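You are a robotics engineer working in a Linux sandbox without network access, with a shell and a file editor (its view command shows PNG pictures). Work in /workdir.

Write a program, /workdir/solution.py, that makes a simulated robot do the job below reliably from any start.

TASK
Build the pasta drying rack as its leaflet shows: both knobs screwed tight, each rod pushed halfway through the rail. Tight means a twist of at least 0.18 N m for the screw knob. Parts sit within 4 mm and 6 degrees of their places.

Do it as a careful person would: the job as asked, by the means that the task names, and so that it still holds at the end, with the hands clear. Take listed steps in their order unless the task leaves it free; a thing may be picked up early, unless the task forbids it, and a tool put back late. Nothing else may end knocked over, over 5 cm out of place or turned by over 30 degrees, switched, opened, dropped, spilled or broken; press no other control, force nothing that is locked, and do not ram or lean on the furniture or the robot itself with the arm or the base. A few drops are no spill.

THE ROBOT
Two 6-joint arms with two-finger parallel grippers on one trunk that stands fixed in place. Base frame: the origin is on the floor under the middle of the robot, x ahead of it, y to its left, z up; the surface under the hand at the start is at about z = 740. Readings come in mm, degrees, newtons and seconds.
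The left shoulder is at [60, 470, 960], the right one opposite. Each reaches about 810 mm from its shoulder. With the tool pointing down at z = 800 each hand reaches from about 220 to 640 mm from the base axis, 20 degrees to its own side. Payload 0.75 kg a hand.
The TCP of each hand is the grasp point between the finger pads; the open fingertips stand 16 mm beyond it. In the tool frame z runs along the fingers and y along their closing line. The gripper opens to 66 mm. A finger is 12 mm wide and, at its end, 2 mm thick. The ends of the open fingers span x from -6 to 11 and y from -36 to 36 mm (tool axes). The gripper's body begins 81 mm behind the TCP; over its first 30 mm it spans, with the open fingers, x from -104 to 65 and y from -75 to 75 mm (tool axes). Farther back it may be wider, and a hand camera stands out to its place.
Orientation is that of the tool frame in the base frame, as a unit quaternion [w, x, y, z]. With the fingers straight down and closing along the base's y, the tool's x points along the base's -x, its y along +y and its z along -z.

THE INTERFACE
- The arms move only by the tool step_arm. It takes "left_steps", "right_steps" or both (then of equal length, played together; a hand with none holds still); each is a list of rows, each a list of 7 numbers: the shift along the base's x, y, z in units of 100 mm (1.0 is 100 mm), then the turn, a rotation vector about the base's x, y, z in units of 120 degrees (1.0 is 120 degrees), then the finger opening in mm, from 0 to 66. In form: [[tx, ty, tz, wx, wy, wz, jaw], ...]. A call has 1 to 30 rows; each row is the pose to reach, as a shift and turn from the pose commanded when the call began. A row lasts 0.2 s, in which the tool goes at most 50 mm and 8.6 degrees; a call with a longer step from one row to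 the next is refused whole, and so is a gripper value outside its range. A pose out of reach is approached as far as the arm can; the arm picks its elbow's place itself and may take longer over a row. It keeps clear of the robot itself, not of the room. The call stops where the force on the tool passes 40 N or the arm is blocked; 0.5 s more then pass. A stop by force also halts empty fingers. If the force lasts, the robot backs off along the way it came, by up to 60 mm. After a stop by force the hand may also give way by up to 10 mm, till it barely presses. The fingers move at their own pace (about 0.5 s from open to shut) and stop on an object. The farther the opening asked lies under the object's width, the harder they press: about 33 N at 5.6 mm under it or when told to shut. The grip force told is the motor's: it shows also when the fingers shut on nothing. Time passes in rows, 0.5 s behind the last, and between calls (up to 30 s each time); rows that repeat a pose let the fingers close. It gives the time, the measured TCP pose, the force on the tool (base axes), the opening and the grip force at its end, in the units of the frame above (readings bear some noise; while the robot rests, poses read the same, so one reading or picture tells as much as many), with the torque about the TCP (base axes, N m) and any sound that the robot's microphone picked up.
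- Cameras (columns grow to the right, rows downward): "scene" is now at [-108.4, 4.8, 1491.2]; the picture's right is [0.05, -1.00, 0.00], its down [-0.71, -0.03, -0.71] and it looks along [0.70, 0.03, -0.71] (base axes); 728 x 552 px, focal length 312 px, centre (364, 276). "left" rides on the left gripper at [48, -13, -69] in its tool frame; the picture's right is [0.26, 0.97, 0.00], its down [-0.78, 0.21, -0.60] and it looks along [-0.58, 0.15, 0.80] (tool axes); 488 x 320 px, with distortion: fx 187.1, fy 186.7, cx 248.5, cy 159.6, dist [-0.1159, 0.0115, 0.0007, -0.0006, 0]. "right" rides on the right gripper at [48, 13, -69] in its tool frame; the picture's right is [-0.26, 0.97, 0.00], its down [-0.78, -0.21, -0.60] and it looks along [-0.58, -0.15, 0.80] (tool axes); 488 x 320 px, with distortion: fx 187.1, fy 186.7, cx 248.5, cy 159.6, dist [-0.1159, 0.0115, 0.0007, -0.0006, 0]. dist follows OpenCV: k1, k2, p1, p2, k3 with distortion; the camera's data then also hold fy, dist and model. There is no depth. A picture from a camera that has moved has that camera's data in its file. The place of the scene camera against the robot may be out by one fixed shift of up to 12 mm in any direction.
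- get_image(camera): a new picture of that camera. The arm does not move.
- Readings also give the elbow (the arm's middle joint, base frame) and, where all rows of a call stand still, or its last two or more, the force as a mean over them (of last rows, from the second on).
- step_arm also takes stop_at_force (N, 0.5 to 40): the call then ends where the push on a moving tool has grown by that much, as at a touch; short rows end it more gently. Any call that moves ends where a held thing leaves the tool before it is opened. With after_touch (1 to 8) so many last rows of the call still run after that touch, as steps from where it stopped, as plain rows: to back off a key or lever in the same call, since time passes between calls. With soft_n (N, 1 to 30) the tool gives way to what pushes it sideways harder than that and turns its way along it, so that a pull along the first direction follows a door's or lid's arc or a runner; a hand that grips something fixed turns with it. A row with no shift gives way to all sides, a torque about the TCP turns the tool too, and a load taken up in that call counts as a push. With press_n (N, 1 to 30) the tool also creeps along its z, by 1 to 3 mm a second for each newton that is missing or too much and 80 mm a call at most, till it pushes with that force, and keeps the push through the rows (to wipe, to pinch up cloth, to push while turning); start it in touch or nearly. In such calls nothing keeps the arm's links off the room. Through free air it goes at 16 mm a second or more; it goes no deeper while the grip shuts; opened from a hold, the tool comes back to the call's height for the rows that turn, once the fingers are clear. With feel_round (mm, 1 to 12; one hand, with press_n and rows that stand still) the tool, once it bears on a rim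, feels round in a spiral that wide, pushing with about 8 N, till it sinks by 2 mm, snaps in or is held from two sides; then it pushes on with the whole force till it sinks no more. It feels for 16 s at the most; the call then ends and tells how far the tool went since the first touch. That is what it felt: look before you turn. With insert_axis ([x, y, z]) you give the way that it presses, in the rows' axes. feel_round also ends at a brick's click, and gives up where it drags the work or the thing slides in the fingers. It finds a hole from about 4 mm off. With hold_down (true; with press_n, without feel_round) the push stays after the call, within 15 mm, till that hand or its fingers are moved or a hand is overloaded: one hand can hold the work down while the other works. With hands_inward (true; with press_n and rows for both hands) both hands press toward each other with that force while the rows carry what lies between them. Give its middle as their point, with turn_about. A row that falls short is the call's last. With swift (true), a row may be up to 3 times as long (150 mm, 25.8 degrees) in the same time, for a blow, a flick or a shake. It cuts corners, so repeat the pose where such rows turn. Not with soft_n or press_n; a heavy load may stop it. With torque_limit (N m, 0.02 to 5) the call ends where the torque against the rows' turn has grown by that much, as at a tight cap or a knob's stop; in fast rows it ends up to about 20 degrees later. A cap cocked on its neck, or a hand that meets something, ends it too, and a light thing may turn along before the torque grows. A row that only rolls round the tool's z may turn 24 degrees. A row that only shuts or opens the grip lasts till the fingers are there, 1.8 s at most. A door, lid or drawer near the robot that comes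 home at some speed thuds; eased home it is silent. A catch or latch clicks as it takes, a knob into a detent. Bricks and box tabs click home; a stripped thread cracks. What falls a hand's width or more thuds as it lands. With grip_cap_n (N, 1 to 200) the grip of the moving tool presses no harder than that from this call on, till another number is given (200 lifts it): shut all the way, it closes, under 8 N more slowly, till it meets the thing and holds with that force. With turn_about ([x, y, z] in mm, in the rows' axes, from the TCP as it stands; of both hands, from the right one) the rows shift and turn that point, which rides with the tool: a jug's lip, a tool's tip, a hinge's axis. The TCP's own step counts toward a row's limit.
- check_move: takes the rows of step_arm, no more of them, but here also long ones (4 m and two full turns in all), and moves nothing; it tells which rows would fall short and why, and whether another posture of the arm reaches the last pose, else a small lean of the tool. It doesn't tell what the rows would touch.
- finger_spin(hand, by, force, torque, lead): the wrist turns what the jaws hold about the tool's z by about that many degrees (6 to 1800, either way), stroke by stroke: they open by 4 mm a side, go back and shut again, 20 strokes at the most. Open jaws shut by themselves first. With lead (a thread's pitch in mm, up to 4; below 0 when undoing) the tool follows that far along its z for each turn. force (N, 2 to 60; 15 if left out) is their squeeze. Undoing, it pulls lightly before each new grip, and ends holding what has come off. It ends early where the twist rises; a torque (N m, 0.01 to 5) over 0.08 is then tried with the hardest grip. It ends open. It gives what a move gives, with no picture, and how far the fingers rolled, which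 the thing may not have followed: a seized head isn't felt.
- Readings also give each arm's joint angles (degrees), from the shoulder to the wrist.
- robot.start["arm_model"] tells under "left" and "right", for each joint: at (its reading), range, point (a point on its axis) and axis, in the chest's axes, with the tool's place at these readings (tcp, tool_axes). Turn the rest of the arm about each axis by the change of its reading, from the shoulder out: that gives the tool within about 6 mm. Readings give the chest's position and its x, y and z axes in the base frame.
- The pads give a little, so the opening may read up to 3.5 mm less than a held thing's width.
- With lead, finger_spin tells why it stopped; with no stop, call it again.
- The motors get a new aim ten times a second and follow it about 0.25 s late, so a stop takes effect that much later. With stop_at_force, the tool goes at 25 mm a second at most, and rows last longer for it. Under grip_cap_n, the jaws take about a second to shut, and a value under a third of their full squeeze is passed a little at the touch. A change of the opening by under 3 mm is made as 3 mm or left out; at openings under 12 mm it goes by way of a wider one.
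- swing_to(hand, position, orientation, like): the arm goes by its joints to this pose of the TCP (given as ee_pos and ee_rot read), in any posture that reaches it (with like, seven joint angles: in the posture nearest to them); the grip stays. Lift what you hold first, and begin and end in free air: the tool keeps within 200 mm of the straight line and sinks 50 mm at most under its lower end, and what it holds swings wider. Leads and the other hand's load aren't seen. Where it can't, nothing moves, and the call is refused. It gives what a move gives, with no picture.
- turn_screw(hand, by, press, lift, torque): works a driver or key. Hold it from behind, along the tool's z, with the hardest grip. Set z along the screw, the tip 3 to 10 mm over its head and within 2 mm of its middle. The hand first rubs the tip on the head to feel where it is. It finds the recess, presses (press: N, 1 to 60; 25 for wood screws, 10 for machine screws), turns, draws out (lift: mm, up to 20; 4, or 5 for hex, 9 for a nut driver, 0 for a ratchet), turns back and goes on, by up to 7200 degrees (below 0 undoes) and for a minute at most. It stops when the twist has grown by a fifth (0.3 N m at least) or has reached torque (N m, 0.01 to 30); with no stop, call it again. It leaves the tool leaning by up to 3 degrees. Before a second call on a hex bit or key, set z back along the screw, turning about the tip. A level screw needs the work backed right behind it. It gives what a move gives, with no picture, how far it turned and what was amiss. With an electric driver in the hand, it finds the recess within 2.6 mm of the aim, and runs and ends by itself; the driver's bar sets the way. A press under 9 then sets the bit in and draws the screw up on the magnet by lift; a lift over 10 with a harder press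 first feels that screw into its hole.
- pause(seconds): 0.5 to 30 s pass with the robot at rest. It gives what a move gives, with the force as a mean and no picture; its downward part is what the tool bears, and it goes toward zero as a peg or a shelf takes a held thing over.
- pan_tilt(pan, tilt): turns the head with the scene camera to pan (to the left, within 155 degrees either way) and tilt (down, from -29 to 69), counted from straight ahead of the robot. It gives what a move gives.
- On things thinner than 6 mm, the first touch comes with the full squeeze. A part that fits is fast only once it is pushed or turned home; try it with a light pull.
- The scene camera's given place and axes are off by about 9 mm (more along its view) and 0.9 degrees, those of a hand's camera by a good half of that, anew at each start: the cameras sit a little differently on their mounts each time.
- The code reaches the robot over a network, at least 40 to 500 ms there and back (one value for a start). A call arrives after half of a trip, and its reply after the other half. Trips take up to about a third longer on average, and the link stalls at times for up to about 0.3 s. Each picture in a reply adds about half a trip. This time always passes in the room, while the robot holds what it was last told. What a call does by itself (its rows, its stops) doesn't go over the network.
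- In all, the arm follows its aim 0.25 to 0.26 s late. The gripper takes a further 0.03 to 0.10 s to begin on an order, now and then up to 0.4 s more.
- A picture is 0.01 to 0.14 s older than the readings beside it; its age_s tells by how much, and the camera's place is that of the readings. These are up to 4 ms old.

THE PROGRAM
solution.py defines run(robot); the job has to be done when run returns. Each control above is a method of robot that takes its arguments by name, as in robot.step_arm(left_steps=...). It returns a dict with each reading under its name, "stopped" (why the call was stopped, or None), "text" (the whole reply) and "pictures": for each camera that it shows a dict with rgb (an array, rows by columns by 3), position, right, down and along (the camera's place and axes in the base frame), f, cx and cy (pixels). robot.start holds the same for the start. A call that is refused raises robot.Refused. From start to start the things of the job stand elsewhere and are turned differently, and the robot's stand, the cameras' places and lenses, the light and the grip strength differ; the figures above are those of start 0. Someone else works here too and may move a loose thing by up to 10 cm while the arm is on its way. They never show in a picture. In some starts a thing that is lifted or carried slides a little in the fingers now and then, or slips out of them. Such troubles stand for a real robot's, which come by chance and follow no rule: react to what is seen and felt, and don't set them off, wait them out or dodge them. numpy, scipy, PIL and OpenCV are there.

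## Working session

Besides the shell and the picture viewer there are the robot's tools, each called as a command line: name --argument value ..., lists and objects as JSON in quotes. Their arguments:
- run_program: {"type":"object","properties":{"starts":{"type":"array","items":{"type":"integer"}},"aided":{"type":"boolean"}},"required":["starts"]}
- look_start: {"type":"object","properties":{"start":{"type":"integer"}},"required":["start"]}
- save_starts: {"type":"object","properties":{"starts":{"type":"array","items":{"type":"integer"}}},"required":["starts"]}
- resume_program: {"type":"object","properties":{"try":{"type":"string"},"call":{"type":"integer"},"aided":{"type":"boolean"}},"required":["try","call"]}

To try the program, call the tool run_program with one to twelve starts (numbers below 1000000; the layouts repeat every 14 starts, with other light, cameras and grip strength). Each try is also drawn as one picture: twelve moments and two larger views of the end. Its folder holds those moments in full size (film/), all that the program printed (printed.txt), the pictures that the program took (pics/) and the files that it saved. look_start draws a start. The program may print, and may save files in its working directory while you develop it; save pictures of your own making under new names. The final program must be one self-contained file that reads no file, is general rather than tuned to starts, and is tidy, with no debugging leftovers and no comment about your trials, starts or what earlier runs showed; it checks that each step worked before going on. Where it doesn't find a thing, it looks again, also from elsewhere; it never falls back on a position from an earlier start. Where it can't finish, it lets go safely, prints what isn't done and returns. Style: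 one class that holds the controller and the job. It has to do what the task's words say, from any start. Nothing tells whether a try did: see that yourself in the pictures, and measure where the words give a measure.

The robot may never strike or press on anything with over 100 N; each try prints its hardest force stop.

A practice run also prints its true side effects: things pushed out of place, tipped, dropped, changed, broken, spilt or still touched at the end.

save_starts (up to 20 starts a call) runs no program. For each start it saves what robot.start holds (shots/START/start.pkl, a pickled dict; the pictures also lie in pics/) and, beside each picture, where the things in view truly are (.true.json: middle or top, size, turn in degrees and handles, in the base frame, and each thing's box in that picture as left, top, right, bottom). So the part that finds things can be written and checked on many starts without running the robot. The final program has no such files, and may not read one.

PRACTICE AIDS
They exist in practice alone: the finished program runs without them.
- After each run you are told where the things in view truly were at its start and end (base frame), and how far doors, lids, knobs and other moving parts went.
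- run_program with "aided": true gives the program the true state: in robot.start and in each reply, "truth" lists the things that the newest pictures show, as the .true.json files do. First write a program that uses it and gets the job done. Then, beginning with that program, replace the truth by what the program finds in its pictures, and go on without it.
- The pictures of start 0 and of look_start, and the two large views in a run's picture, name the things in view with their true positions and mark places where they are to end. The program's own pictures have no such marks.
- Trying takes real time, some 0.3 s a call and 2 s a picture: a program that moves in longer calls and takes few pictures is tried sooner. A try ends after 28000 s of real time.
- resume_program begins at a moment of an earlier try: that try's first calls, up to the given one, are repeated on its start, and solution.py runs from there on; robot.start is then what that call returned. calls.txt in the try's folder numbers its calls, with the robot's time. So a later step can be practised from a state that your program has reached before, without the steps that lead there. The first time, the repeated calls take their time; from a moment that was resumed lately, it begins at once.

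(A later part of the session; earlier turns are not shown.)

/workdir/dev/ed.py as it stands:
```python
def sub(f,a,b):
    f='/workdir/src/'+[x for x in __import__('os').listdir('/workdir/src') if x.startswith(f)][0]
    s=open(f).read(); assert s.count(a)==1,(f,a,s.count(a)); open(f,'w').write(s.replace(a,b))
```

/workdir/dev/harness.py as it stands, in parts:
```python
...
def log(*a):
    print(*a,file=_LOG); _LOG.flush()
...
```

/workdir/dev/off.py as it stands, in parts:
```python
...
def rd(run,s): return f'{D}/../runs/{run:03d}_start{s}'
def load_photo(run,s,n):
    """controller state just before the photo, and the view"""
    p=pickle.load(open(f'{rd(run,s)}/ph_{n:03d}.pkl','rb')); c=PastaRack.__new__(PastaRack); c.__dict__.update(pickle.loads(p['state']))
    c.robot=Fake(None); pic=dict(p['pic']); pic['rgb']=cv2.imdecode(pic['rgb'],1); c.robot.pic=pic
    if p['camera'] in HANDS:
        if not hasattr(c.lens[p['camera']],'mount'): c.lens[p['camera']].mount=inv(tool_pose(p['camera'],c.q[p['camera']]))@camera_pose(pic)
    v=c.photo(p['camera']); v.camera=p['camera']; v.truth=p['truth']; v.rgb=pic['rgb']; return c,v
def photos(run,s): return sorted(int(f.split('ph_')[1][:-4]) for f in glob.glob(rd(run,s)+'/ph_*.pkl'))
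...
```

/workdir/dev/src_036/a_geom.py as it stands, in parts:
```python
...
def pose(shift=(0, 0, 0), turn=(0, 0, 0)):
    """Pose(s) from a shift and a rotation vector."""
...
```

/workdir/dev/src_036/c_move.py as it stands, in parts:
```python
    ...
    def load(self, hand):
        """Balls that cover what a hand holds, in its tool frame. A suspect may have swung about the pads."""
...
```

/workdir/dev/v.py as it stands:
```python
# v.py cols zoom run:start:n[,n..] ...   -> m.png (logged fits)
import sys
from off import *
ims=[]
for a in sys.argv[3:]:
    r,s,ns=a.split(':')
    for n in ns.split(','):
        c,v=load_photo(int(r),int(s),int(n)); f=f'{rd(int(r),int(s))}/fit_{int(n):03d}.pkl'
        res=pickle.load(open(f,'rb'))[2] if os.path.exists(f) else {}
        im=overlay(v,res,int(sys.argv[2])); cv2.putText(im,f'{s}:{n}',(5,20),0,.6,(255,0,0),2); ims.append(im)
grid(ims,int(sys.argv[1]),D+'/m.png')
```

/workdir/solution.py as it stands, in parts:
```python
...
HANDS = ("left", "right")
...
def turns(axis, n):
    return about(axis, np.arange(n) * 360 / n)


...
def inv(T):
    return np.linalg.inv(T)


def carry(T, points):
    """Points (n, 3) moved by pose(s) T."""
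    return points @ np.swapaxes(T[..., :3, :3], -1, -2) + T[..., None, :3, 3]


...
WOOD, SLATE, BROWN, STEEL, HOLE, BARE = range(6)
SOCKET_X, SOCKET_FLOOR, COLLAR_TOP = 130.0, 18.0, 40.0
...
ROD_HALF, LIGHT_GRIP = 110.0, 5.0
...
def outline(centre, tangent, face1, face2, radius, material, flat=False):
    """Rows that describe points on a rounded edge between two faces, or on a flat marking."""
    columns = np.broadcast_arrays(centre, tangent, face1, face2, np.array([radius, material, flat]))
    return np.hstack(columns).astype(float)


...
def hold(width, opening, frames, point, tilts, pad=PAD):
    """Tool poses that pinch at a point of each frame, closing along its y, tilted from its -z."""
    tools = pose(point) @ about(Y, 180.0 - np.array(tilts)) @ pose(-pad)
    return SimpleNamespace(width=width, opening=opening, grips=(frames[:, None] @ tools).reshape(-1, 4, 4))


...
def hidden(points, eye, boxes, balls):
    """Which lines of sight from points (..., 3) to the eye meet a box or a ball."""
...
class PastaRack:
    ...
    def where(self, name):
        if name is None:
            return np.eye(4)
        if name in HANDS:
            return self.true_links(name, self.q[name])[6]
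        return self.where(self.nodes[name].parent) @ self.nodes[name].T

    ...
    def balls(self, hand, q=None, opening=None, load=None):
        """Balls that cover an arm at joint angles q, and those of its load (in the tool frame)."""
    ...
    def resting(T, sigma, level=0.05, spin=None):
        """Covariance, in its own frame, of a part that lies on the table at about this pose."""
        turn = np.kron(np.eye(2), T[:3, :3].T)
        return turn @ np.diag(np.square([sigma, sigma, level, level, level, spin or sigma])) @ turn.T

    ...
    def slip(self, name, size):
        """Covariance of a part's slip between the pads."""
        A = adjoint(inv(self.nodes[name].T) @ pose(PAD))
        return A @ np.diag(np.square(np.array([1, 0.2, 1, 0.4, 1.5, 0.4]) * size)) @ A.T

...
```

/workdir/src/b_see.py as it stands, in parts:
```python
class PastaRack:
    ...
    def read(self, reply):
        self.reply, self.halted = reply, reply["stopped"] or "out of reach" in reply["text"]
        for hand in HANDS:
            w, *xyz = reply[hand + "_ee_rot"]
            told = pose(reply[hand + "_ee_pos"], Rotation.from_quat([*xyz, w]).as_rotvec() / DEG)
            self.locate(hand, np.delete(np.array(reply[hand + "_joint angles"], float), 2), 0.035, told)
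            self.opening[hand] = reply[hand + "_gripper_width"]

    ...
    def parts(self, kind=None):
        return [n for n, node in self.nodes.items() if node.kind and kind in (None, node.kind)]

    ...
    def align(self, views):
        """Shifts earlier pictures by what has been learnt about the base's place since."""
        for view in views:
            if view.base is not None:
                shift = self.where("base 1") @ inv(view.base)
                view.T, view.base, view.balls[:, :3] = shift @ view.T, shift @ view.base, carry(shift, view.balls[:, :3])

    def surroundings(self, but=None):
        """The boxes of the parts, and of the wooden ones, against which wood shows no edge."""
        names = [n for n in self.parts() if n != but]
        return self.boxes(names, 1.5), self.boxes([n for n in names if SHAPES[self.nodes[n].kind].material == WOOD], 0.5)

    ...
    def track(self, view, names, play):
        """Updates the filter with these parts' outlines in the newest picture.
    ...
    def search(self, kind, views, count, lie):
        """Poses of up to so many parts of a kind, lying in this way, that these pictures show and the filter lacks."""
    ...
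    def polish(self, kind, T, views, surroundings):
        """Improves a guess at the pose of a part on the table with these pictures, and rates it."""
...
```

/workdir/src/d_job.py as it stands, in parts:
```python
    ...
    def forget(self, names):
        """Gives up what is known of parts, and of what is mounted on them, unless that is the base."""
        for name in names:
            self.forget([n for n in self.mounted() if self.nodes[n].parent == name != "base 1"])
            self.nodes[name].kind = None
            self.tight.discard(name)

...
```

```bash
cd /workdir/dev; cat e11.py; cat ed.py; cat build.py; cat ../src/c_move.py
```

```text
def _main(d):
    r=np.random.default_rng(int(abs(d.reply['left_ee_pos'][0]*1000+d.reply['right_ee_pos'][1]*10)))
    todo={'rod':int(r.integers(1,4)), str(r.choice(['knob','knob','post','rail'])):1}; tilt=r.random()<0.6
    log('FORCED',todo,tilt)
    def fetch(s,plan):
        PastaRack.fetch(s,plan); kind=plan.name.split()[0]; todo[kind]=todo.get(kind,0)-1
        if todo[kind]==0:
            if kind=='knob' and tilt: s.glide(plan.hand,s.where(plan.hand)@about(Y,25 if s.where(plan.hand)[2,0]>-.1 else -25))
            log('FORCED DROP',plan.name,twist(s.where(plan.name))); s.set_jaw(plan.hand,s.opening[plan.hand]+8); s.send(plan.hand,np.array([s.aim[plan.hand]]*3)); s.set_jaw(plan.hand,0); s.check_grip(plan.name,[plan.hand])
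    Dev.fetch=fetch
    d.run()
def sub(f,a,b):
    f='/workdir/src/'+[x for x in __import__('os').listdir('/workdir/src') if x.startswith(f)][0]
    s=open(f).read(); assert s.count(a)==1,(f,a,s.count(a)); open(f,'w').write(s.replace(a,b))
# build.py [exp.py] [checkpoint.pkl]  -> solution.py with dev harness;  build.py final -> clean
import sys,glob,base64,os,re
R=os.path.dirname(os.path.abspath(__file__))+'/..'
src=''.join(open(f).read() for f in sorted(glob.glob(R+'/src/[a-z]_*.py')))
if sys.argv[1:]!=['final']:
    exp=[a for a in sys.argv[1:] if a.endswith('.py')]; ck=[a for a in sys.argv[1:] if a.endswith('.pkl')]
    src+=f"\n_STATE={base64.b64encode(open(ck[0],'rb').read()) if ck else None!r}\n_CALL0={int(re.findall(r'ck_(\d+)',ck[0])[0]) if ck else 0}\n_MARKS='scan move_base set_post set_rail set_knob set_rod tighten reseat relocate recover verify'.split()\n"
    src+=open(R+'/dev/harness.py').read()+(open(exp[0]).read() if exp else '\ndef _main(d): d.run()\n')
else: src=''.join(l for l in src.splitlines(True) if not l.strip().startswith('log(') and not l.rstrip().endswith('# dev'))
open(R+'/solution.py','w').write(src); compile(src,'s','exec')

    # ------------------------------------------------------------ moving

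    def reach(self, hand, T):
        """The readings at which the tool truly has the pose(s) T; NaN where it can't."""
        stand = self.nodes[hand + " stand"].T @ pose(-SHOULDER[hand])
        true = joint_angles(hand, inv(stand) @ T @ inv(self.nodes[hand].T))
        q = 2 * true - self.true_angles(hand, np.nan_to_num(true))
        within = ((q > JOINT_RANGE[:, 0]) & (q < JOINT_RANGE[:, 1])).all(-1, keepdims=True)
        return np.where(within, q, np.nan)

    def load(self, hand):
        """Balls that cover what a hand holds, in its tool frame. A suspect may have swung about the pads."""
        for name in self.parts():
            node = self.nodes[name]
            if node.parent == hand:
                balls, swings = SHAPES[node.kind].balls, range(-90, 91, 15) if name in self.suspects else [0]
                return np.vstack([np.c_[carry(pose(PAD, swing * Y) @ pose(-PAD) @ node.T, balls[:, :3]), balls[:, 3]]
                                  for swing in swings])
        return None

    def arm(self, hand, q=None):
        return self.balls(hand, q, load=self.load(hand)).reshape(-1, 4)

    def obstacles(self, hand, ignore=()):
        names = [n for n in self.parts() if n not in ignore and not (hand and self.nodes[n].parent == hand)]
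        return self.boxes(names) + [box for n, box in self.fixtures.items() if n not in ignore]

    def clearance(self, hand, q, boxes, other=None, opening=None, load=None):
        """The free space round an arm at joint angles q.

        The fingers alone may come down to the table, and the hand keeps off the arm's pedestal and the axis over it.
        """
        balls = self.balls(hand, q, opening, load)[..., 5:, :]
        centres, radii = balls[..., :3], balls[..., 3]
        free = centres[..., 2] - TABLE - np.where(radii >= 20, 14, -8)
        free[..., 8:] = np.minimum(free[..., 8:], np.linalg.norm(centres[..., 8:, :2] - SHOULDER[hand][:2], axis=-1) - PEDESTAL)
        for T, half in boxes:
            outside = np.abs((centres - T[:3, 3]) @ T[:3, :3]) - half
            free = np.minimum(free, np.linalg.norm(np.maximum(outside, 0), axis=-1))
        if other is not None:
            squared = (centres**2).sum(-1)[..., None] - 2 * centres @ other[:, :3].T + (other[:, :3]**2).sum(-1)
            free = np.minimum(free, (np.sqrt(np.abs(squared)) - other[:, 3]).min(-1) - 12)
        return np.min([(free - radii).min(-1)] + [60 * self.effort(q - barred) - 15 for barred in self.barred[hand]], 0)

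    def strain(self, hand, poses, opening, ignore=(), room=6):
        """How awkward these tool poses are, given the room wanted round them; infinite where they can't be taken."""
        q = self.reach(hand, poses)
        cost, ok = np.full(poses.shape[:-2], np.inf), ~np.isnan(q[..., 0])
        q = q[ok]
        if len(q):
            boxes = self.obstacles(hand, ignore)
            free = np.concatenate([self.clearance(hand, some, boxes, None, opening)
                                   for some in np.array_split(q, len(q) // 500 + 1)])
            limit = np.minimum(q - JOINT_RANGE[:, 0], JOINT_RANGE[:, 1] - q)
            cost[ok] = np.where(free < -1, np.inf, (np.maximum(1 - limit / [20, 10, 35, 20, 25, 20], 0)**2).sum(1) * 4
                                + (q[:, 3] / 90)**2 + np.maximum(room - free, 0) / 6)
        return cost

    @staticmethod
    def effort(dq):
        """Roughly the seconds that a change of the joint angles takes."""
        return np.linalg.norm(dq * [1, 1, 0.8, 0.9, 0.9, 0.9], axis=-1) / 35

    def route(self, hand, goal, margin=21):
        """A path of joint angles to the goal that keeps clear of everything, or None."""
        ends = np.array([self.q[hand], goal])
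        scene = (self.obstacles(hand), self.arm(OTHER[hand]), self.jaw[hand] or None, self.load(hand))
        at_ends = self.clearance(hand, ends, *scene) - 4

        def free(q):
            need = (at_ends + 25 * self.effort(q[:, None] - ends)).min(1)
            return self.clearance(hand, q, *scene) >= np.minimum(need, margin)

        def leg(a, b):
            return np.linspace(stops[a], stops[b], int(self.effort(stops[b] - stops[a]) / 0.07) + 2)[1:]

        size, lift = self.rng.uniform(0.25, 1.3, (250, 1))**2, self.rng.uniform(0, 1.3, (250, 6)) * [0, -35, -12, 0, 0, 0]
        stops = ends[0] + self.rng.uniform(-0.3, 1.3, (250, 1)).clip(0, 1) * (goal - ends[0])
        stops = np.clip(stops + size * (lift + self.rng.normal(size=(250, 6)) * [16, 10, 16, 14, 18, 25]), *JOINT_RANGE.T)
        stops = np.vstack([ends, stops[free(stops)]])
        effort = self.effort(stops[:, None] - stops)
        cost, cleared = effort + 0.1, set()
        for _ in range(400):
            before, legs, b = dijkstra(cost, indices=0, return_predecessors=True)[1], [], 1
            while before[b] >= 0:
                legs, b = [(before[b], b)] + legs, before[b]
            for a, b in set(legs) - cleared:
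                if free(leg(a, b)[::4]).all() and free(leg(a, b)).all():
                    cleared.add((a, b))
                else:
                    # Legs that are much like a blocked one are tried later.
                    cost += 0.4 * np.exp(-np.add.outer(effort[a], effort[b]))
                    cost[a, b] = np.inf
            if legs and cleared.issuperset(legs):
                return np.vstack([leg(a, b) for a, b in legs])
        return self.route(hand, goal, 8) if margin > 8 else None

    def lag(self, hand, q, heading):
        """How far the soft joints rest from their aim, having last moved in these directions."""
        load = loads(hand, q)
        return (SAG * load - (2 * heading - 1) * (FRICTION + LOAD_FRICTION * np.abs(load))
                + self.trim[hand][heading, np.arange(6)])

    def send(self, hand, poses, **options):
        """Plays commanded poses as rows; tells whether they all ran."""
        while len(poses):
            start = self.aim[hand]
            turns = Rotation.from_matrix(poses[:30, :3, :3] @ start[:3, :3].T).as_rotvec() / DEG
            n = np.r_[np.linalg.norm(turns, axis=1) > 160, True].argmax()
            rows = np.c_[(poses[:n, :3, 3] - start[:3, 3]) / 100, turns[:n] / 120, np.full(n, self.jaw[hand])]
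            self.read(self.robot.step_arm(**{hand + "_steps": rows.tolist()}, **options))
            self.aim[hand], poses = poses[n - 1], poses[n:]
            if self.halted:
                self.bumped = self.reply["stopped"]
                self.regain()
                return False
        return True

    def regain(self):
        """Makes the commanded poses known again; a stop of one arm resets those of both."""
        for hand in HANDS:
            try:
                self.swing(hand, self.q[hand] - self.lag(hand, self.q[hand], self.heading[hand]))
            except self.robot.Refused:
                self.aim[hand] = tool_pose(hand, self.q[hand])

    def drive(self, hand, path, pace=44.0, push=None):
        """Follows joint angles at a pace (mm a row), aiming ahead of the joints' friction.

        A move in touch with something is given a push: the force that the tool is to exert.
        """
        heading, passed, aims = self.heading[hand], self.q[hand], []
        for q in path:
            turned = np.abs(q - passed) > [0.06, 0.12, 0.15, 0.2, 0.2, 0.2]
            heading, passed = np.where(turned, q > passed, heading), np.where(turned, q, passed)
            aims.append(q - self.lag(hand, q, heading))
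            if push is not None:
                F = links(hand, q)
                torque = np.r_[push, DEG * np.cross(F[6, :3, 3], push)] @ joint_twists(hand, F)
                aims[-1] += torque / DEG / 1000 / STIFFNESS
        self.heading[hand] = heading
        aims, wanted = tool_pose(hand, np.array(aims)), tool_pose(hand, np.vstack([self.q[hand], path]))
        rows, last, mark = [], self.aim[hand], 0
        for k, aim in enumerate(aims):
            if k + 1 < len(aims):
                distance, angle = gap(last, aims[k + 1])
                if distance < 46 and angle < 8 and gap(wanted[mark], wanted[k + 2])[0] < pace:
                    continue
            d = twist(inv(last) @ aim)
            n = int(max(np.linalg.norm(d[:3]) / 46, np.linalg.norm(d[3:]) / 8)) + 1
            rows += list(last @ nudge(np.outer(np.arange(1, n + 1) / n, d)))
            last, mark = aim, k + 1
        if not self.send(hand, np.array(rows + [last])):
            return False
        if push is None:
            self.trim[hand][heading, np.arange(6)] += 0.4 * np.clip(self.q[hand] - path[-1], -1, 1)
        return True

    def journey(self, hand, goal):
        """Goes to joint angles by a free path, if there is one. Postures that the arm can't pass are barred."""
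        for _ in range(3):
            path = self.route(hand, goal)
            if path is None or self.drive(hand, path):
                return path is not None
            self.barred[hand].append(path[min(self.effort(path - self.q[hand]).argmin() + 4, len(path) - 1)])
            if self.bumped:
                raise Setback(f"the {hand} arm was stopped on its way")
        return False

    def travel(self, hand, goal):
        """Goes to joint angles by a free path, sending the other arm home if it is in the way."""
        if np.isnan(goal[0]):
            raise Setback(f"the {hand} arm does not reach")
        crowded = self.clearance(hand, goal, [], self.arm(OTHER[hand]) + [0, 0, 0, 50]) < self.clearance(hand, goal, []).clip(None, 0)
        if crowded or not self.journey(hand, goal):
            self.go_home(OTHER[hand])
            if not self.journey(hand, goal):
                raise Setback(f"the {hand} arm found no free way")

    def go_home(self, hand):
        if np.abs(self.q[hand] - HOME).max() > 4 and not self.journey(hand, HOME):
            raise Setback(f"the {hand} arm found no free way home")

    def glide(self, hand, goal, pace=10.0, push=None):
        """Moves the tool in a straight line to a true pose."""
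        start = self.where(hand)
        d = twist(inv(start) @ goal)
        n = int(max(np.linalg.norm(d[:3]) / min(pace, 10), np.linalg.norm(d[3:]) / 2)) + 1
        return self.follow(hand, start @ nudge(np.outer(np.arange(1, n + 1) / n, d)), pace, push)

    def follow(self, hand, poses, pace, push=None):
        """Moves the tool through those of these true poses that it can reach."""
        path = self.reach(hand, poses)
        path = path[~np.isnan(path[:, 0])]
        return len(path) > 0 and self.drive(hand, path, pace, push)

    def settle(self, hand, goal, within=(1.0, 1.0, 2.0), tries=4):
        """Corrects the tool's pose till it is so near the goal along the base's axes."""
        for _ in range(tries):
            T = self.where(hand)
            if (np.abs(goal[:3, 3] - T[:3, 3]) < within).all() and gap(T, goal)[1] < 0.8:
                return
            self.glide(hand, goal)

    def set_jaw(self, hand, opening, force=200):
        self.jaw[hand] = opening
        self.send(hand, np.array([self.aim[hand]]), grip_cap_n=force)

    def roll(self, hand, angle, step=23.5, **options):
        """Rolls the tool about its z, by any angle; returns the twist that it then exerts, and why it stopped."""
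        n, axis = int(np.ceil(abs(angle) / step)), self.aim[hand][:3, 2]
        rows = np.c_[np.zeros((n, 3)), np.outer(np.arange(1, n + 1) / n, angle * axis / 120), np.full(n, self.jaw[hand])]
        self.read(self.robot.step_arm(**{hand + "_steps": rows.tolist()}, **options))
        self.aim[hand] = self.aim[hand] @ about(Z, angle)
        self.heading[hand][5] = angle * joint_signs(hand)[5] > 0
        result = -axis @ self.reply[hand + "_wrist_torque"], self.reply["stopped"]
        if self.halted:
            self.regain()
        return result

    def viewpoints(self, hand, points, distance, elevation, margin, claimed=None):
        """Views of points from random free postures; each one tells which of the points it shows."""
        n, mount = 8000, self.nodes[hand + " camera"].T
        centres = (self.rng.choice(points, n) + points.mean(0)) / 2
        R = (about(Z, self.rng.uniform(-180, 180, n)) @ about(Y, 90 + self.rng.uniform(*elevation, n))
             @ about(Z, self.rng.uniform(-180, 180, n)))
        sight = about(Y, -self.rng.uniform(8, 28, n))[:, :3, 2] * self.rng.uniform(*distance, (n, 1))
        q = self.reach(hand, pose(centres) @ R @ pose(-sight - mount[:3, 3]))
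        q = q[~np.isnan(q[:, 0])][:1000]
        q = q[self.clearance(hand, q, self.obstacles(hand), self.arm(OTHER[hand], claimed), OPEN) > margin][:150]
        boxes, other = self.boxes(self.parts()), self.balls(OTHER[hand])
        views = [SimpleNamespace(q=angles, effort=self.effort(angles - self.q[hand]), lens=self.lens[hand], T=T,
                                 balls=np.vstack([balls, other]))
                 for angles, T, balls in zip(q, self.true_links(hand, q)[:, 6] @ mount, self.balls(hand, q, OPEN))]
        for view in views:
            view.shows = in_picture(view.lens, carry(inv(view.T), points), 20) & ~hidden(points, view.T[:3, 3], boxes, view.balls)
        return views

    def visit(self, hand, views, worth):
        """Goes to the best of these views that there is a way to, and returns it."""
        self.jaw[hand] = OPEN
        return next((view for view in sorted(views, key=worth, reverse=True)[:3] if self.journey(hand, view.q)), None)
```

```bash
cd /workdir/dev; cat > kn.py <<'EOF'
import sys,re
from off import *
LIES={'up':pose(),'rim':pose((-14,0,16),90*Y),'lean':pose((-15,0,9.5),70*Y),'down':pose(28*Z,180*X)}
def overview_views(run,st,first):
    V=[]; started=False
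    for n in photos(run,st):
        if n<=first: continue
        c,v=load_photo(run,st,n); f=f'{rd(run,st)}/fit_{n:03d}.pkl'
        if v.camera=='scene' and not started: started=True; continue
        if not started: continue
        if not os.path.exists(f) or not pickle.load(open(f,'rb'))[2]: continue
        c.forget(c.parts('knob'))
        v.fits=c.track(v,c.parts(),{}); v.n=n; V.append(v)
        if v.camera=='scene': c.align(V); return c,V
if __name__=='__main__':
  for st in map(int,sys.argv[1:]):
    L=open(f'{rd(37,st)}/log.txt').read()
    for first in map(int,re.findall(r'FORCED DROP.*?CHECKPOINT scan  call (\d+)',L,re.S)):
        c,V=overview_views(37,st,first); print('==',st,first,[v.n for v in V])
        around=c.surroundings()
        for k,lie in LIES.items():
            found=c.search('knob',V,2,lie)
            print('  ',k,[(T[:2,3].round().tolist(),round(p.worth),round(p.share,2).item(),round(p.wrong,3).item()) for T in found for p in [c.polish('knob',T,V,around)]],flush=True)
EOF
(timeout 560 python3 kn.py 161 163 164 > o1.txt 2>&1 &) ; timeout 560 python3 kn.py 166 168 170 > o2.txt 2>&1; sleep 15; cat o1.txt o2.txt
```

```text
== 161 65 [69, 71, 73, 77, 79, 81, 83]
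   up [([496.0, 33.0], 158, 0.77, 0.0)]
   rim [([567.0, 206.0], 168, 0.69, 0.011)]
   lean [([505.0, 19.0], 104, 0.71, 0.0)]
   down []
== 161 274 [278, 280, 282, 286, 288, 291, 294]
   up []
   rim []
   lean []
   down []
== 163 96 [100, 102, 104, 108, 110, 112, 114]
   up [([623.0, -109.0], 338, 0.82, 0.0)]
   rim []
   lean []
   down []
== 163 214 [218, 220, 222, 226, 228, 230, 232]
   up [([278.0, -56.0], 100, 0.8, 0.06)]
   rim []
   lean [([267.0, -50.0], 220, 0.76, 0.0)]
   down []
== 164 62 [66, 68, 70, 74, 76, 78, 80]
   up [([569.0, 148.0], 227, 0.85, 0.0), ([243.0, -128.0], 182, 0.73, 0.003)]
   rim [([235.0, -113.0], 246, 0.73, 0.0)]
   lean []
   down []
== 164 190 [194, 196, 199, 204, 206, 208, 210]
   up [([393.0, 244.0], 160, 0.88, 0.043), ([250.0, -126.0], 130, 0.7, 0.011)]
   rim [([410.0, 250.0], 132, 0.73, 0.016)]
   lean []
   down [([399.0, 246.0], 206, 0.78, 0.0)]
== 166 62 [66, 68, 70, 75, 77, 79, 81]
   up [([581.0, -423.0], 247, 0.84, 0.0), ([310.0, -171.0], 151, 0.79, 0.047)]
   rim [([597.0, -443.0], 179, 0.72, 0.035), ([315.0, -186.0], 152, 0.77, 0.044)]
   lean []
   down [([317.0, -174.0], 319, 0.82, 0.0)]
== 166 229 [233, 235, 238, 242, 244, 246, 248]
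   up [([313.0, -170.0], 196, 0.84, 0.058)]
   rim []
   lean []
   down [([319.0, -172.0], 308, 0.81, 0.0)]
== 168 66 [70, 72, 74, 78, 80, 82, 84]
   up [([585.0, 82.0], 248, 0.8, 0.0), ([289.0, -87.0], 172, 0.71, 0.006)]
   rim [([282.0, -75.0], 252, 0.76, 0.0)]
   lean []
   down []
== 168 214 [218, 220, 223, 227, 229, 232, 234]
   up [([582.0, 86.0], 258, 0.81, 0.0), ([290.0, -94.0], 130, 0.85, 0.071)]
   rim [([287.0, -105.0], 127, 0.84, 0.0)]
   lean [([579.0, 74.0], 155, 0.7, 0.003), ([308.0, -90.0], 139, 0.72, 0.0)]
   down [([295.0, -92.0], 248, 0.86, 0.0)]
== 168 261 [266, 268, 271, 275, 277, 279, 281]
   up [([287.0, -91.0], 187, 0.86, 0.0), ([484.0, 233.0], 172, 0.8, 0.003)]
   rim [([501.0, 241.0], 216, 0.83, 0.022)]
   lean [([289.0, -79.0], 152, 0.71, 0.007)]
   down [([490.0, 236.0], 304, 0.83, 0.0), ([295.0, -93.0], 280, 0.77, 0.0)]
== 170 67 [73, 75, 77, 81, 83, 85, 87]
   up [([426.0, 47.0], 338, 0.87, 0.0)]
   rim []
   lean []
   down []
== 170 206 [210, 212, 214, 218, 220, 223, 226]
   up []
   rim []
   lean []
   down []
```

```bash
cd /workdir/dev; python3 v.py 3 1 37:170:73,77,81,85,214,218 37:163:100,104,108 37:161:278,280,282; python3 -c "
from PIL import Image
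im=Image.open('m.png'); print(im.size)"
```

```text
(1464, 1280)
```

View /workdir/dev/m.png

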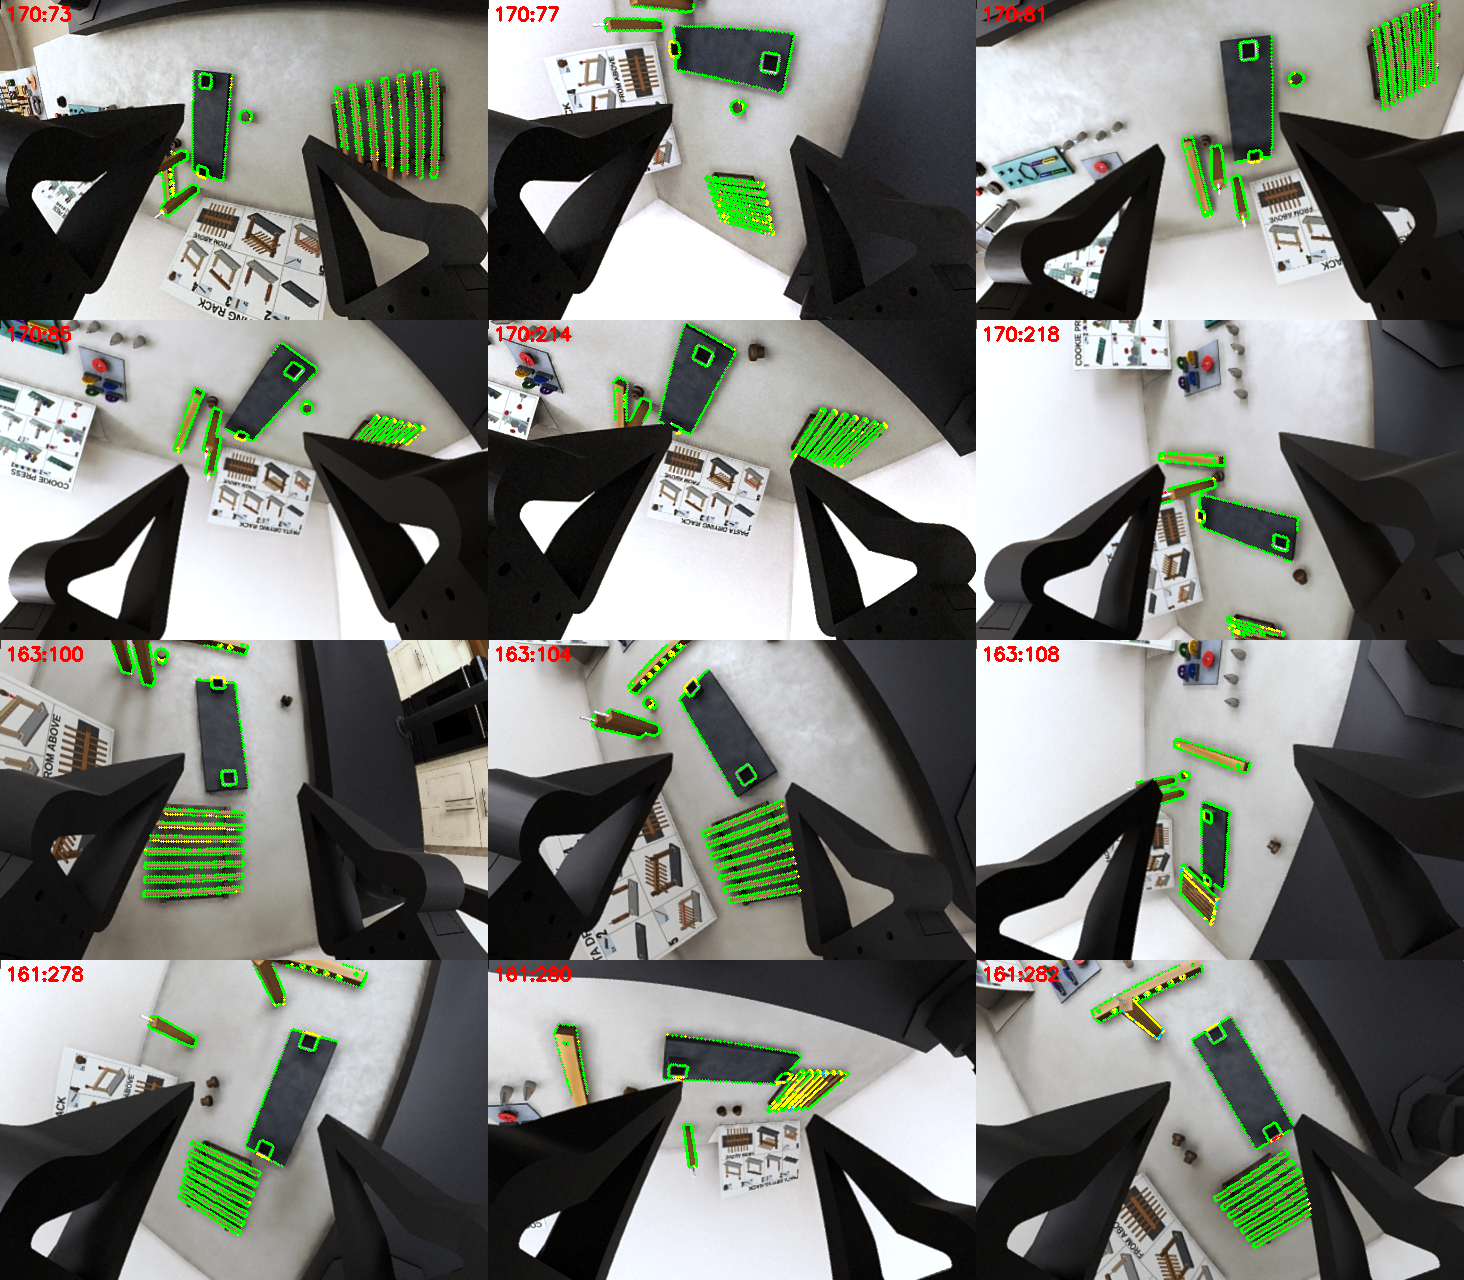

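```bash
cd /workdir/dev
cp ../dev/final_036.py ../solution.py
python3 - <<'EOF'
from ed import sub
sub('a_','''# For each kind of part: how many there are, boxes that hold it, balls that cover it, points inside
# it, the ways it can lie on the table (the first is the usual one), the ways it is put down, the
# ways to hold it, and its outline.''','''# For each kind of part: how many there are, boxes that hold it, boxes at its core, balls that cover
# it, points inside it, the ways it can lie on the table (the first is the usual one), the ways it is
# put down, the ways to hold it, and its outline.''')
sub('a_','''count=1, material=SLATE, inset=1,
        boxes=[((0, 0, 10), (155, 55, 8))] + [((s * SOCKET_X, 0, 29), (17.8, 17.8, 11)) for s in (-1, 1)],
''','''count=1, material=SLATE,
        boxes=[((0, 0, 10), (155, 55, 8))] + [((s * SOCKET_X, 0, 29), (17.8, 17.8, 11)) for s in (-1, 1)],
        core=[(pose(10 * Z), (154, 54, 7))] + [(pose((s * SOCKET_X, 0, 29)), (16.8, 16.8, 10)) for s in (-1, 1)],
''')
sub('a_','''count=7, material=WOOD, inset=2.5,
        boxes=[((0, 0, 0), (ROD_HALF, 6, 6))],
''','''count=7, material=WOOD,
        boxes=[((0, 0, 0), (ROD_HALF, 6, 6))],
        core=[(pose(), (ROD_HALF - 2.5, 3.5, 3.5))],
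''')
sub('a_','''count=1, material=WOOD, inset=1,
        boxes=[((0, 0, 0), (148, 13, 12))],
''','''count=1, material=WOOD,
        boxes=[((0, 0, 0), (148, 13, 12))],
        core=[(pose(), (147, 12, 11))],
''')
sub('a_','''count=2, material=WOOD, inset=1,
        boxes=[((0, 0, 75), (13, 13, 75)), ((0, 0, 167.5), (3, 3, 17.5))],
''','''count=2, material=WOOD,
        boxes=[((0, 0, 75), (13, 13, 75)), ((0, 0, 167.5), (3, 3, 17.5))],
        core=[(pose(75 * Z), (12, 12, 74)), (pose(167.5 * Z), (2, 2, 16.5))],
''')
sub('a_','''count=2, material=BROWN, inset=4.5,
        boxes=[((0, 0, 22), (16, 16, 6)), ((0, 0, 8), (10, 10, 8))],
''','''count=2, material=BROWN,
        boxes=[((0, 0, 22), (16, 16, 6)), ((0, 0, 8), (10, 10, 8))],
        core=[(pose(z * Z, turn * Z), half) for z, half in ((22, (13.2, 5.4, 5)), (9, (8.6, 3.5, 8.2))) for turn in (0, 45, 90, 135)],
''')
sub('a_','''        lies=[pose(), pose((-15, 0, 9.5), 70 * Y), pose(28 * Z, 180 * X)],
        stands=[pose(), pose((-15, 0, 9.5), 70 * Y)], axis=Z,
        holds=[hold(32, 52, turns(Z, 24), 22 * Z, tilts, 4 * Z) for tilts in ((0, 15, 30, 45, 53, 60), range(75, 151, 15))],
''','''        lies=[pose(), pose((-15, 0, 16), 90 * Y), pose((-15, 0, 9.5), 70 * Y), pose(28 * Z, 180 * X)],
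        stands=[pose(), pose((-15, 0, 16), 90 * Y)], axis=Z,
        holds=[hold(32, 52, turns(Z, 24), 22 * Z, tilts, 4 * Z) for tilts in ((0, 15, 30, 45, 53, 60), range(75, 151, 15))],
''')
sub('b_','''        own = [(T @ pose(c), np.subtract(half, shape.inset)) for c, half in shape.boxes]
        eye, spots, (solid, wooden) = view.T[:3, 3], carry(T, points[keep]), surroundings
        backed = hidden(spots, 11 * spots - 10 * eye, wooden, view.balls[:0]) & (rows[keep, 13] <= SLATE)
''','''        own = [(T @ box, half) for box, half in shape.core]
        eye, spots, (solid, wooden) = view.T[:3, 3], carry(T, points[keep]), surroundings
        backed = hidden(spots, 11 * spots - 10 * eye, own if kind == "knob" else wooden, view.balls[:0]) & (rows[keep, 13] <= BROWN)
''')
EOF
cat > kn2.py <<'EOF'
# main-line knob fits: recorded vs new
import sys
from off import *
for a in sys.argv[1:]:
    run,st=map(int,a.split(':')); out=[]
    for n in photos(run,st):
        f=f'{rd(run,st)}/fit_{n:03d}.pkl'
        if not os.path.exists(f): continue
        res=pickle.load(open(f,'rb'))[2]
        names=[k for k,x in res.items() if k.startswith('knob') and x.shown>=8]
        if not names or len(res)>8: continue
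        c,v=load_photo(run,st,n)
        play={k:(c.slip(k,2.5) if c.nodes[k].parent in HANDS else c.resting(c.where(k),2)) for k in names}
        new=c.track(v,list(res),play)
        for k in names:
            o,x=res[k],new[k]; p=c.nodes[k].parent
            d=np.linalg.norm((inv(inv(pickle.load(open(f,'rb'))[0])@o.T)@inv(v.T)@x.T)[:3,3])
            out.append(f"{n}{(p or 't')[0]}:{o.matched}/{o.shown}{'' if o.seen else '!'}>{x.matched}/{x.shown}{'' if x.seen else '!'}"+(f"({d:.1f})" if d>.5 else ''))
    print(a,' '.join(out),flush=True)
EOF
(timeout 500 python3 kn2.py 30:148 30:150 30:153 > o1.txt 2>&1 &) ; timeout 500 python3 kn2.py 28:136 28:139 28:141 > o2.txt 2>&1; sleep 10; cat o1.txt o2.txt
```

```text
30:148 43t:0/54!>0/50! 75t:51/61>51/54 77t:52/63>52/54 84r:31/52>32/44 86r:28/52>28/44 92t:51/61>51/54 94t:42/47>44/45 96t:39/49>40/49 102r:29/42>30/38 105r:20/44>21/40 111t:39/49>40/47 266t:43/48>44/44 268t:39/50>39/50 274r:24/40>24/39 276r:20/41>21/39 280r:8/36!>8/37!(0.9) 281r:39/50>39/42 283r:4/38!>2/39!(0.9) 284r:38/49>38/40 286r:9/49!>9/49!(0.9) 287r:32/51>32/42 289r:9/42!>9/50!(0.8) 290r:32/51>33/43 295p:37/50>39/47(1.0) 296p:48/63>48/54 300p:34/50>33/50 357p:29/43>30/44 359t:52/64>54/55 361t:50/65>52/57 367r:29/66!>22/44(5.0) 369r:34/57>35/45 373r:33/57>33/45 374r:25/40>27/37 377r:30/67>30/46 379r:31/57>30/45 380r:24/63>25/44 382r:32/62>32/49 383r:15/61!>11/29!(5.9) 385r:31/64>29/49 386r:15/59!>10/42!(3.8) 391p:46/64>48/55 392p:29/67>31/57 396p:40/49>42/47 457p:41/49>43/47
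30:150 45t:43/50>44/47 47t:45/52>46/51 53r:28/42>28/39 55r:28/40>28/37 61t:43/50>44/50 254t:43/50>44/47 256t:47/50>47/51 262r:27/41>28/36 265r:28/42>28/37 268r:27/41>28/38 269r:35/65>35/44 271r:22/46>22/34 273r:28/39>29/36 274r:23/47>22/35 276r:20/39>20/36 277r:21/48>20/35 279r:19/40>19/41 280r:20/47>20/35 285p:37/50>38/48 286p:52/75>50/56(2.7) 290p:35/54>35/50 344p:31/42>34/44 346t:42/53>41/50 348t:41/54>41/50 354l:29/44>29/39 356l:29/44>29/39 359l:28/45>29/40 360l:34/66>34/49 362l:27/44>27/39 363l:30/67>30/49 365l:24/45>24/39 366l:29/57>28/45 368l:26/44>25/39 369l:29/57>27/45 374p:40/56>40/50 375p:48/68>48/56 378p:39/48>40/44 432p:42/48>43/44
30:153 43t:39/50>38/47(0.7) 45t:43/52>44/51 51l:30/42>30/38 54l:19/31>21/28 60t:47/50>48/51 208t:37/50>37/48 210t:36/52>36/51 216l:24/42>25/38 219l:23/37>23/37 222l:23/37>23/38(2.7) 223l:31/65>25/40(2.6) 226l:25/37>24/32 228l:21/38>22/39 229l:24/38>24/33 231l:22/39>23/40 232l:24/37>24/32 234l:22/36>23/38 235l:28/38>25/32(1.1) 240p:37/49>38/45 241p:50/69>50/57 244p:36/49>42/51 302p:38/50>39/48 304t:43/54>42/49 306t:44/59>43/51 313r:29/47>29/40 315r:28/47>29/40 318r:26/46>26/39 319r:27/47>29/40 321r:31/42>31/36 323r:23/54>24/35 325r:31/47>30/40 326r:25/55>25/37 328r:21/49>19/41 329r:27/53>27/37(1.3) 331r:20/49>20/41 332r:26/55>26/37 337p:44/56>42/49 338p:48/76>47/55 342p:34/50>35/50 401p:29/43>32/44(0.9)
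28:136 45t:43/50>44/45 47t:46/50>47/51 53r:28/39>27/34 56r:27/42>27/39 62t:38/50>39/48 401t:43/54>43/49 403t:45/59>44/51 411l:33/46>33/39 414l:33/46>33/39 417l:33/46>33/39 418l:28/48>30/41 420l:32/44>32/39 421l:31/50>31/40 423l:27/47>27/39 424l:23/39>23/29 426l:26/47>26/39 427l:21/38>21/28 432p:41/55>40/50(0.9) 433p:42/60>46/47 436p:45/52>45/52 489p:44/50>45/50 491t:43/50>44/45 493t:45/50>45/51 499r:23/40>23/39 502r:20/42>22/40 505r:20/40>21/39 506r:29/44>28/35 508r:28/62>28/43 511r:37/52>36/45 513r:22/37>24/37(0.9) 514r:34/49>34/42 516r:23/41>18/35(1.8) 517r:37/46>35/41 519r:23/44>22/37 520r:36/46>35/40 525p:35/53>36/51 526p:44/69>44/48(0.8) 530p:38/53>38/51 581p:31/43>33/44
28:139 43t:39/50>39/47 45t:42/52>41/51 53l:28/39>29/36 55l:27/37>28/33 61t:43/50>44/50 207t:39/50>39/47 209t:39/52>39/52 215l:24/42>24/40 217l:20/43>22/40 220l:21/43>21/41 221l:39/55>23/38(0.7) 224l:12/30>12/28 226l:23/42>23/40 227l:16/31>16/29 229l:25/41>25/40 230l:16/28>16/25 232l:23/43>23/40 233l:16/28>15/25 238p:37/52>38/51 239p:28/66>27/55 242p:40/52>41/51 298p:32/50>32/48 300t:44/54>44/50 302t:44/57>44/50 308r:29/46>29/39 310r:30/46>30/39 313r:30/46>30/40 314r:25/35>28/32(0.5) 316r:32/47>32/40 317r:29/35>29/32 319r:20/49>19/42 320r:28/36>27/32(2.1) 322r:22/49>22/43 323r:30/35>30/32 328p:45/55>45/50 329p:48/76>49/56(0.9) 332p:31/52>34/50 388p:35/50>35/44(1.9)
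28:141 244t:47/55>48/51(0.8) 246t:48/58>48/51 256r:32/47>32/39 258r:27/47>29/37 261r:29/47>29/40 262r:30/37>30/33 264r:27/47>27/39 265r:34/37>33/34 267r:23/48>22/40 268r:31/36>31/33 270r:20/46>19/39 271r:30/36>30/33 276p:40/56>40/51 277p:53/66>53/57 281p:33/50>34/51 335p:35/43>36/44 337t:54/67>55/57 339t:48/69>49/56 346r:38/68>36/44(0.8) 348r:37/68>36/50 351r:36/67>35/50(0.9) 352r:27/40>27/36 354r:36/67>36/49 355r:23/38>23/34 357r:34/67>33/50 358r:18/37>18/34 360r:33/67>33/50 361r:18/38>20/36 366p:49/66>51/57 367p:42/63>44/55 370p:39/51>40/52 424p:38/50>38/50
```

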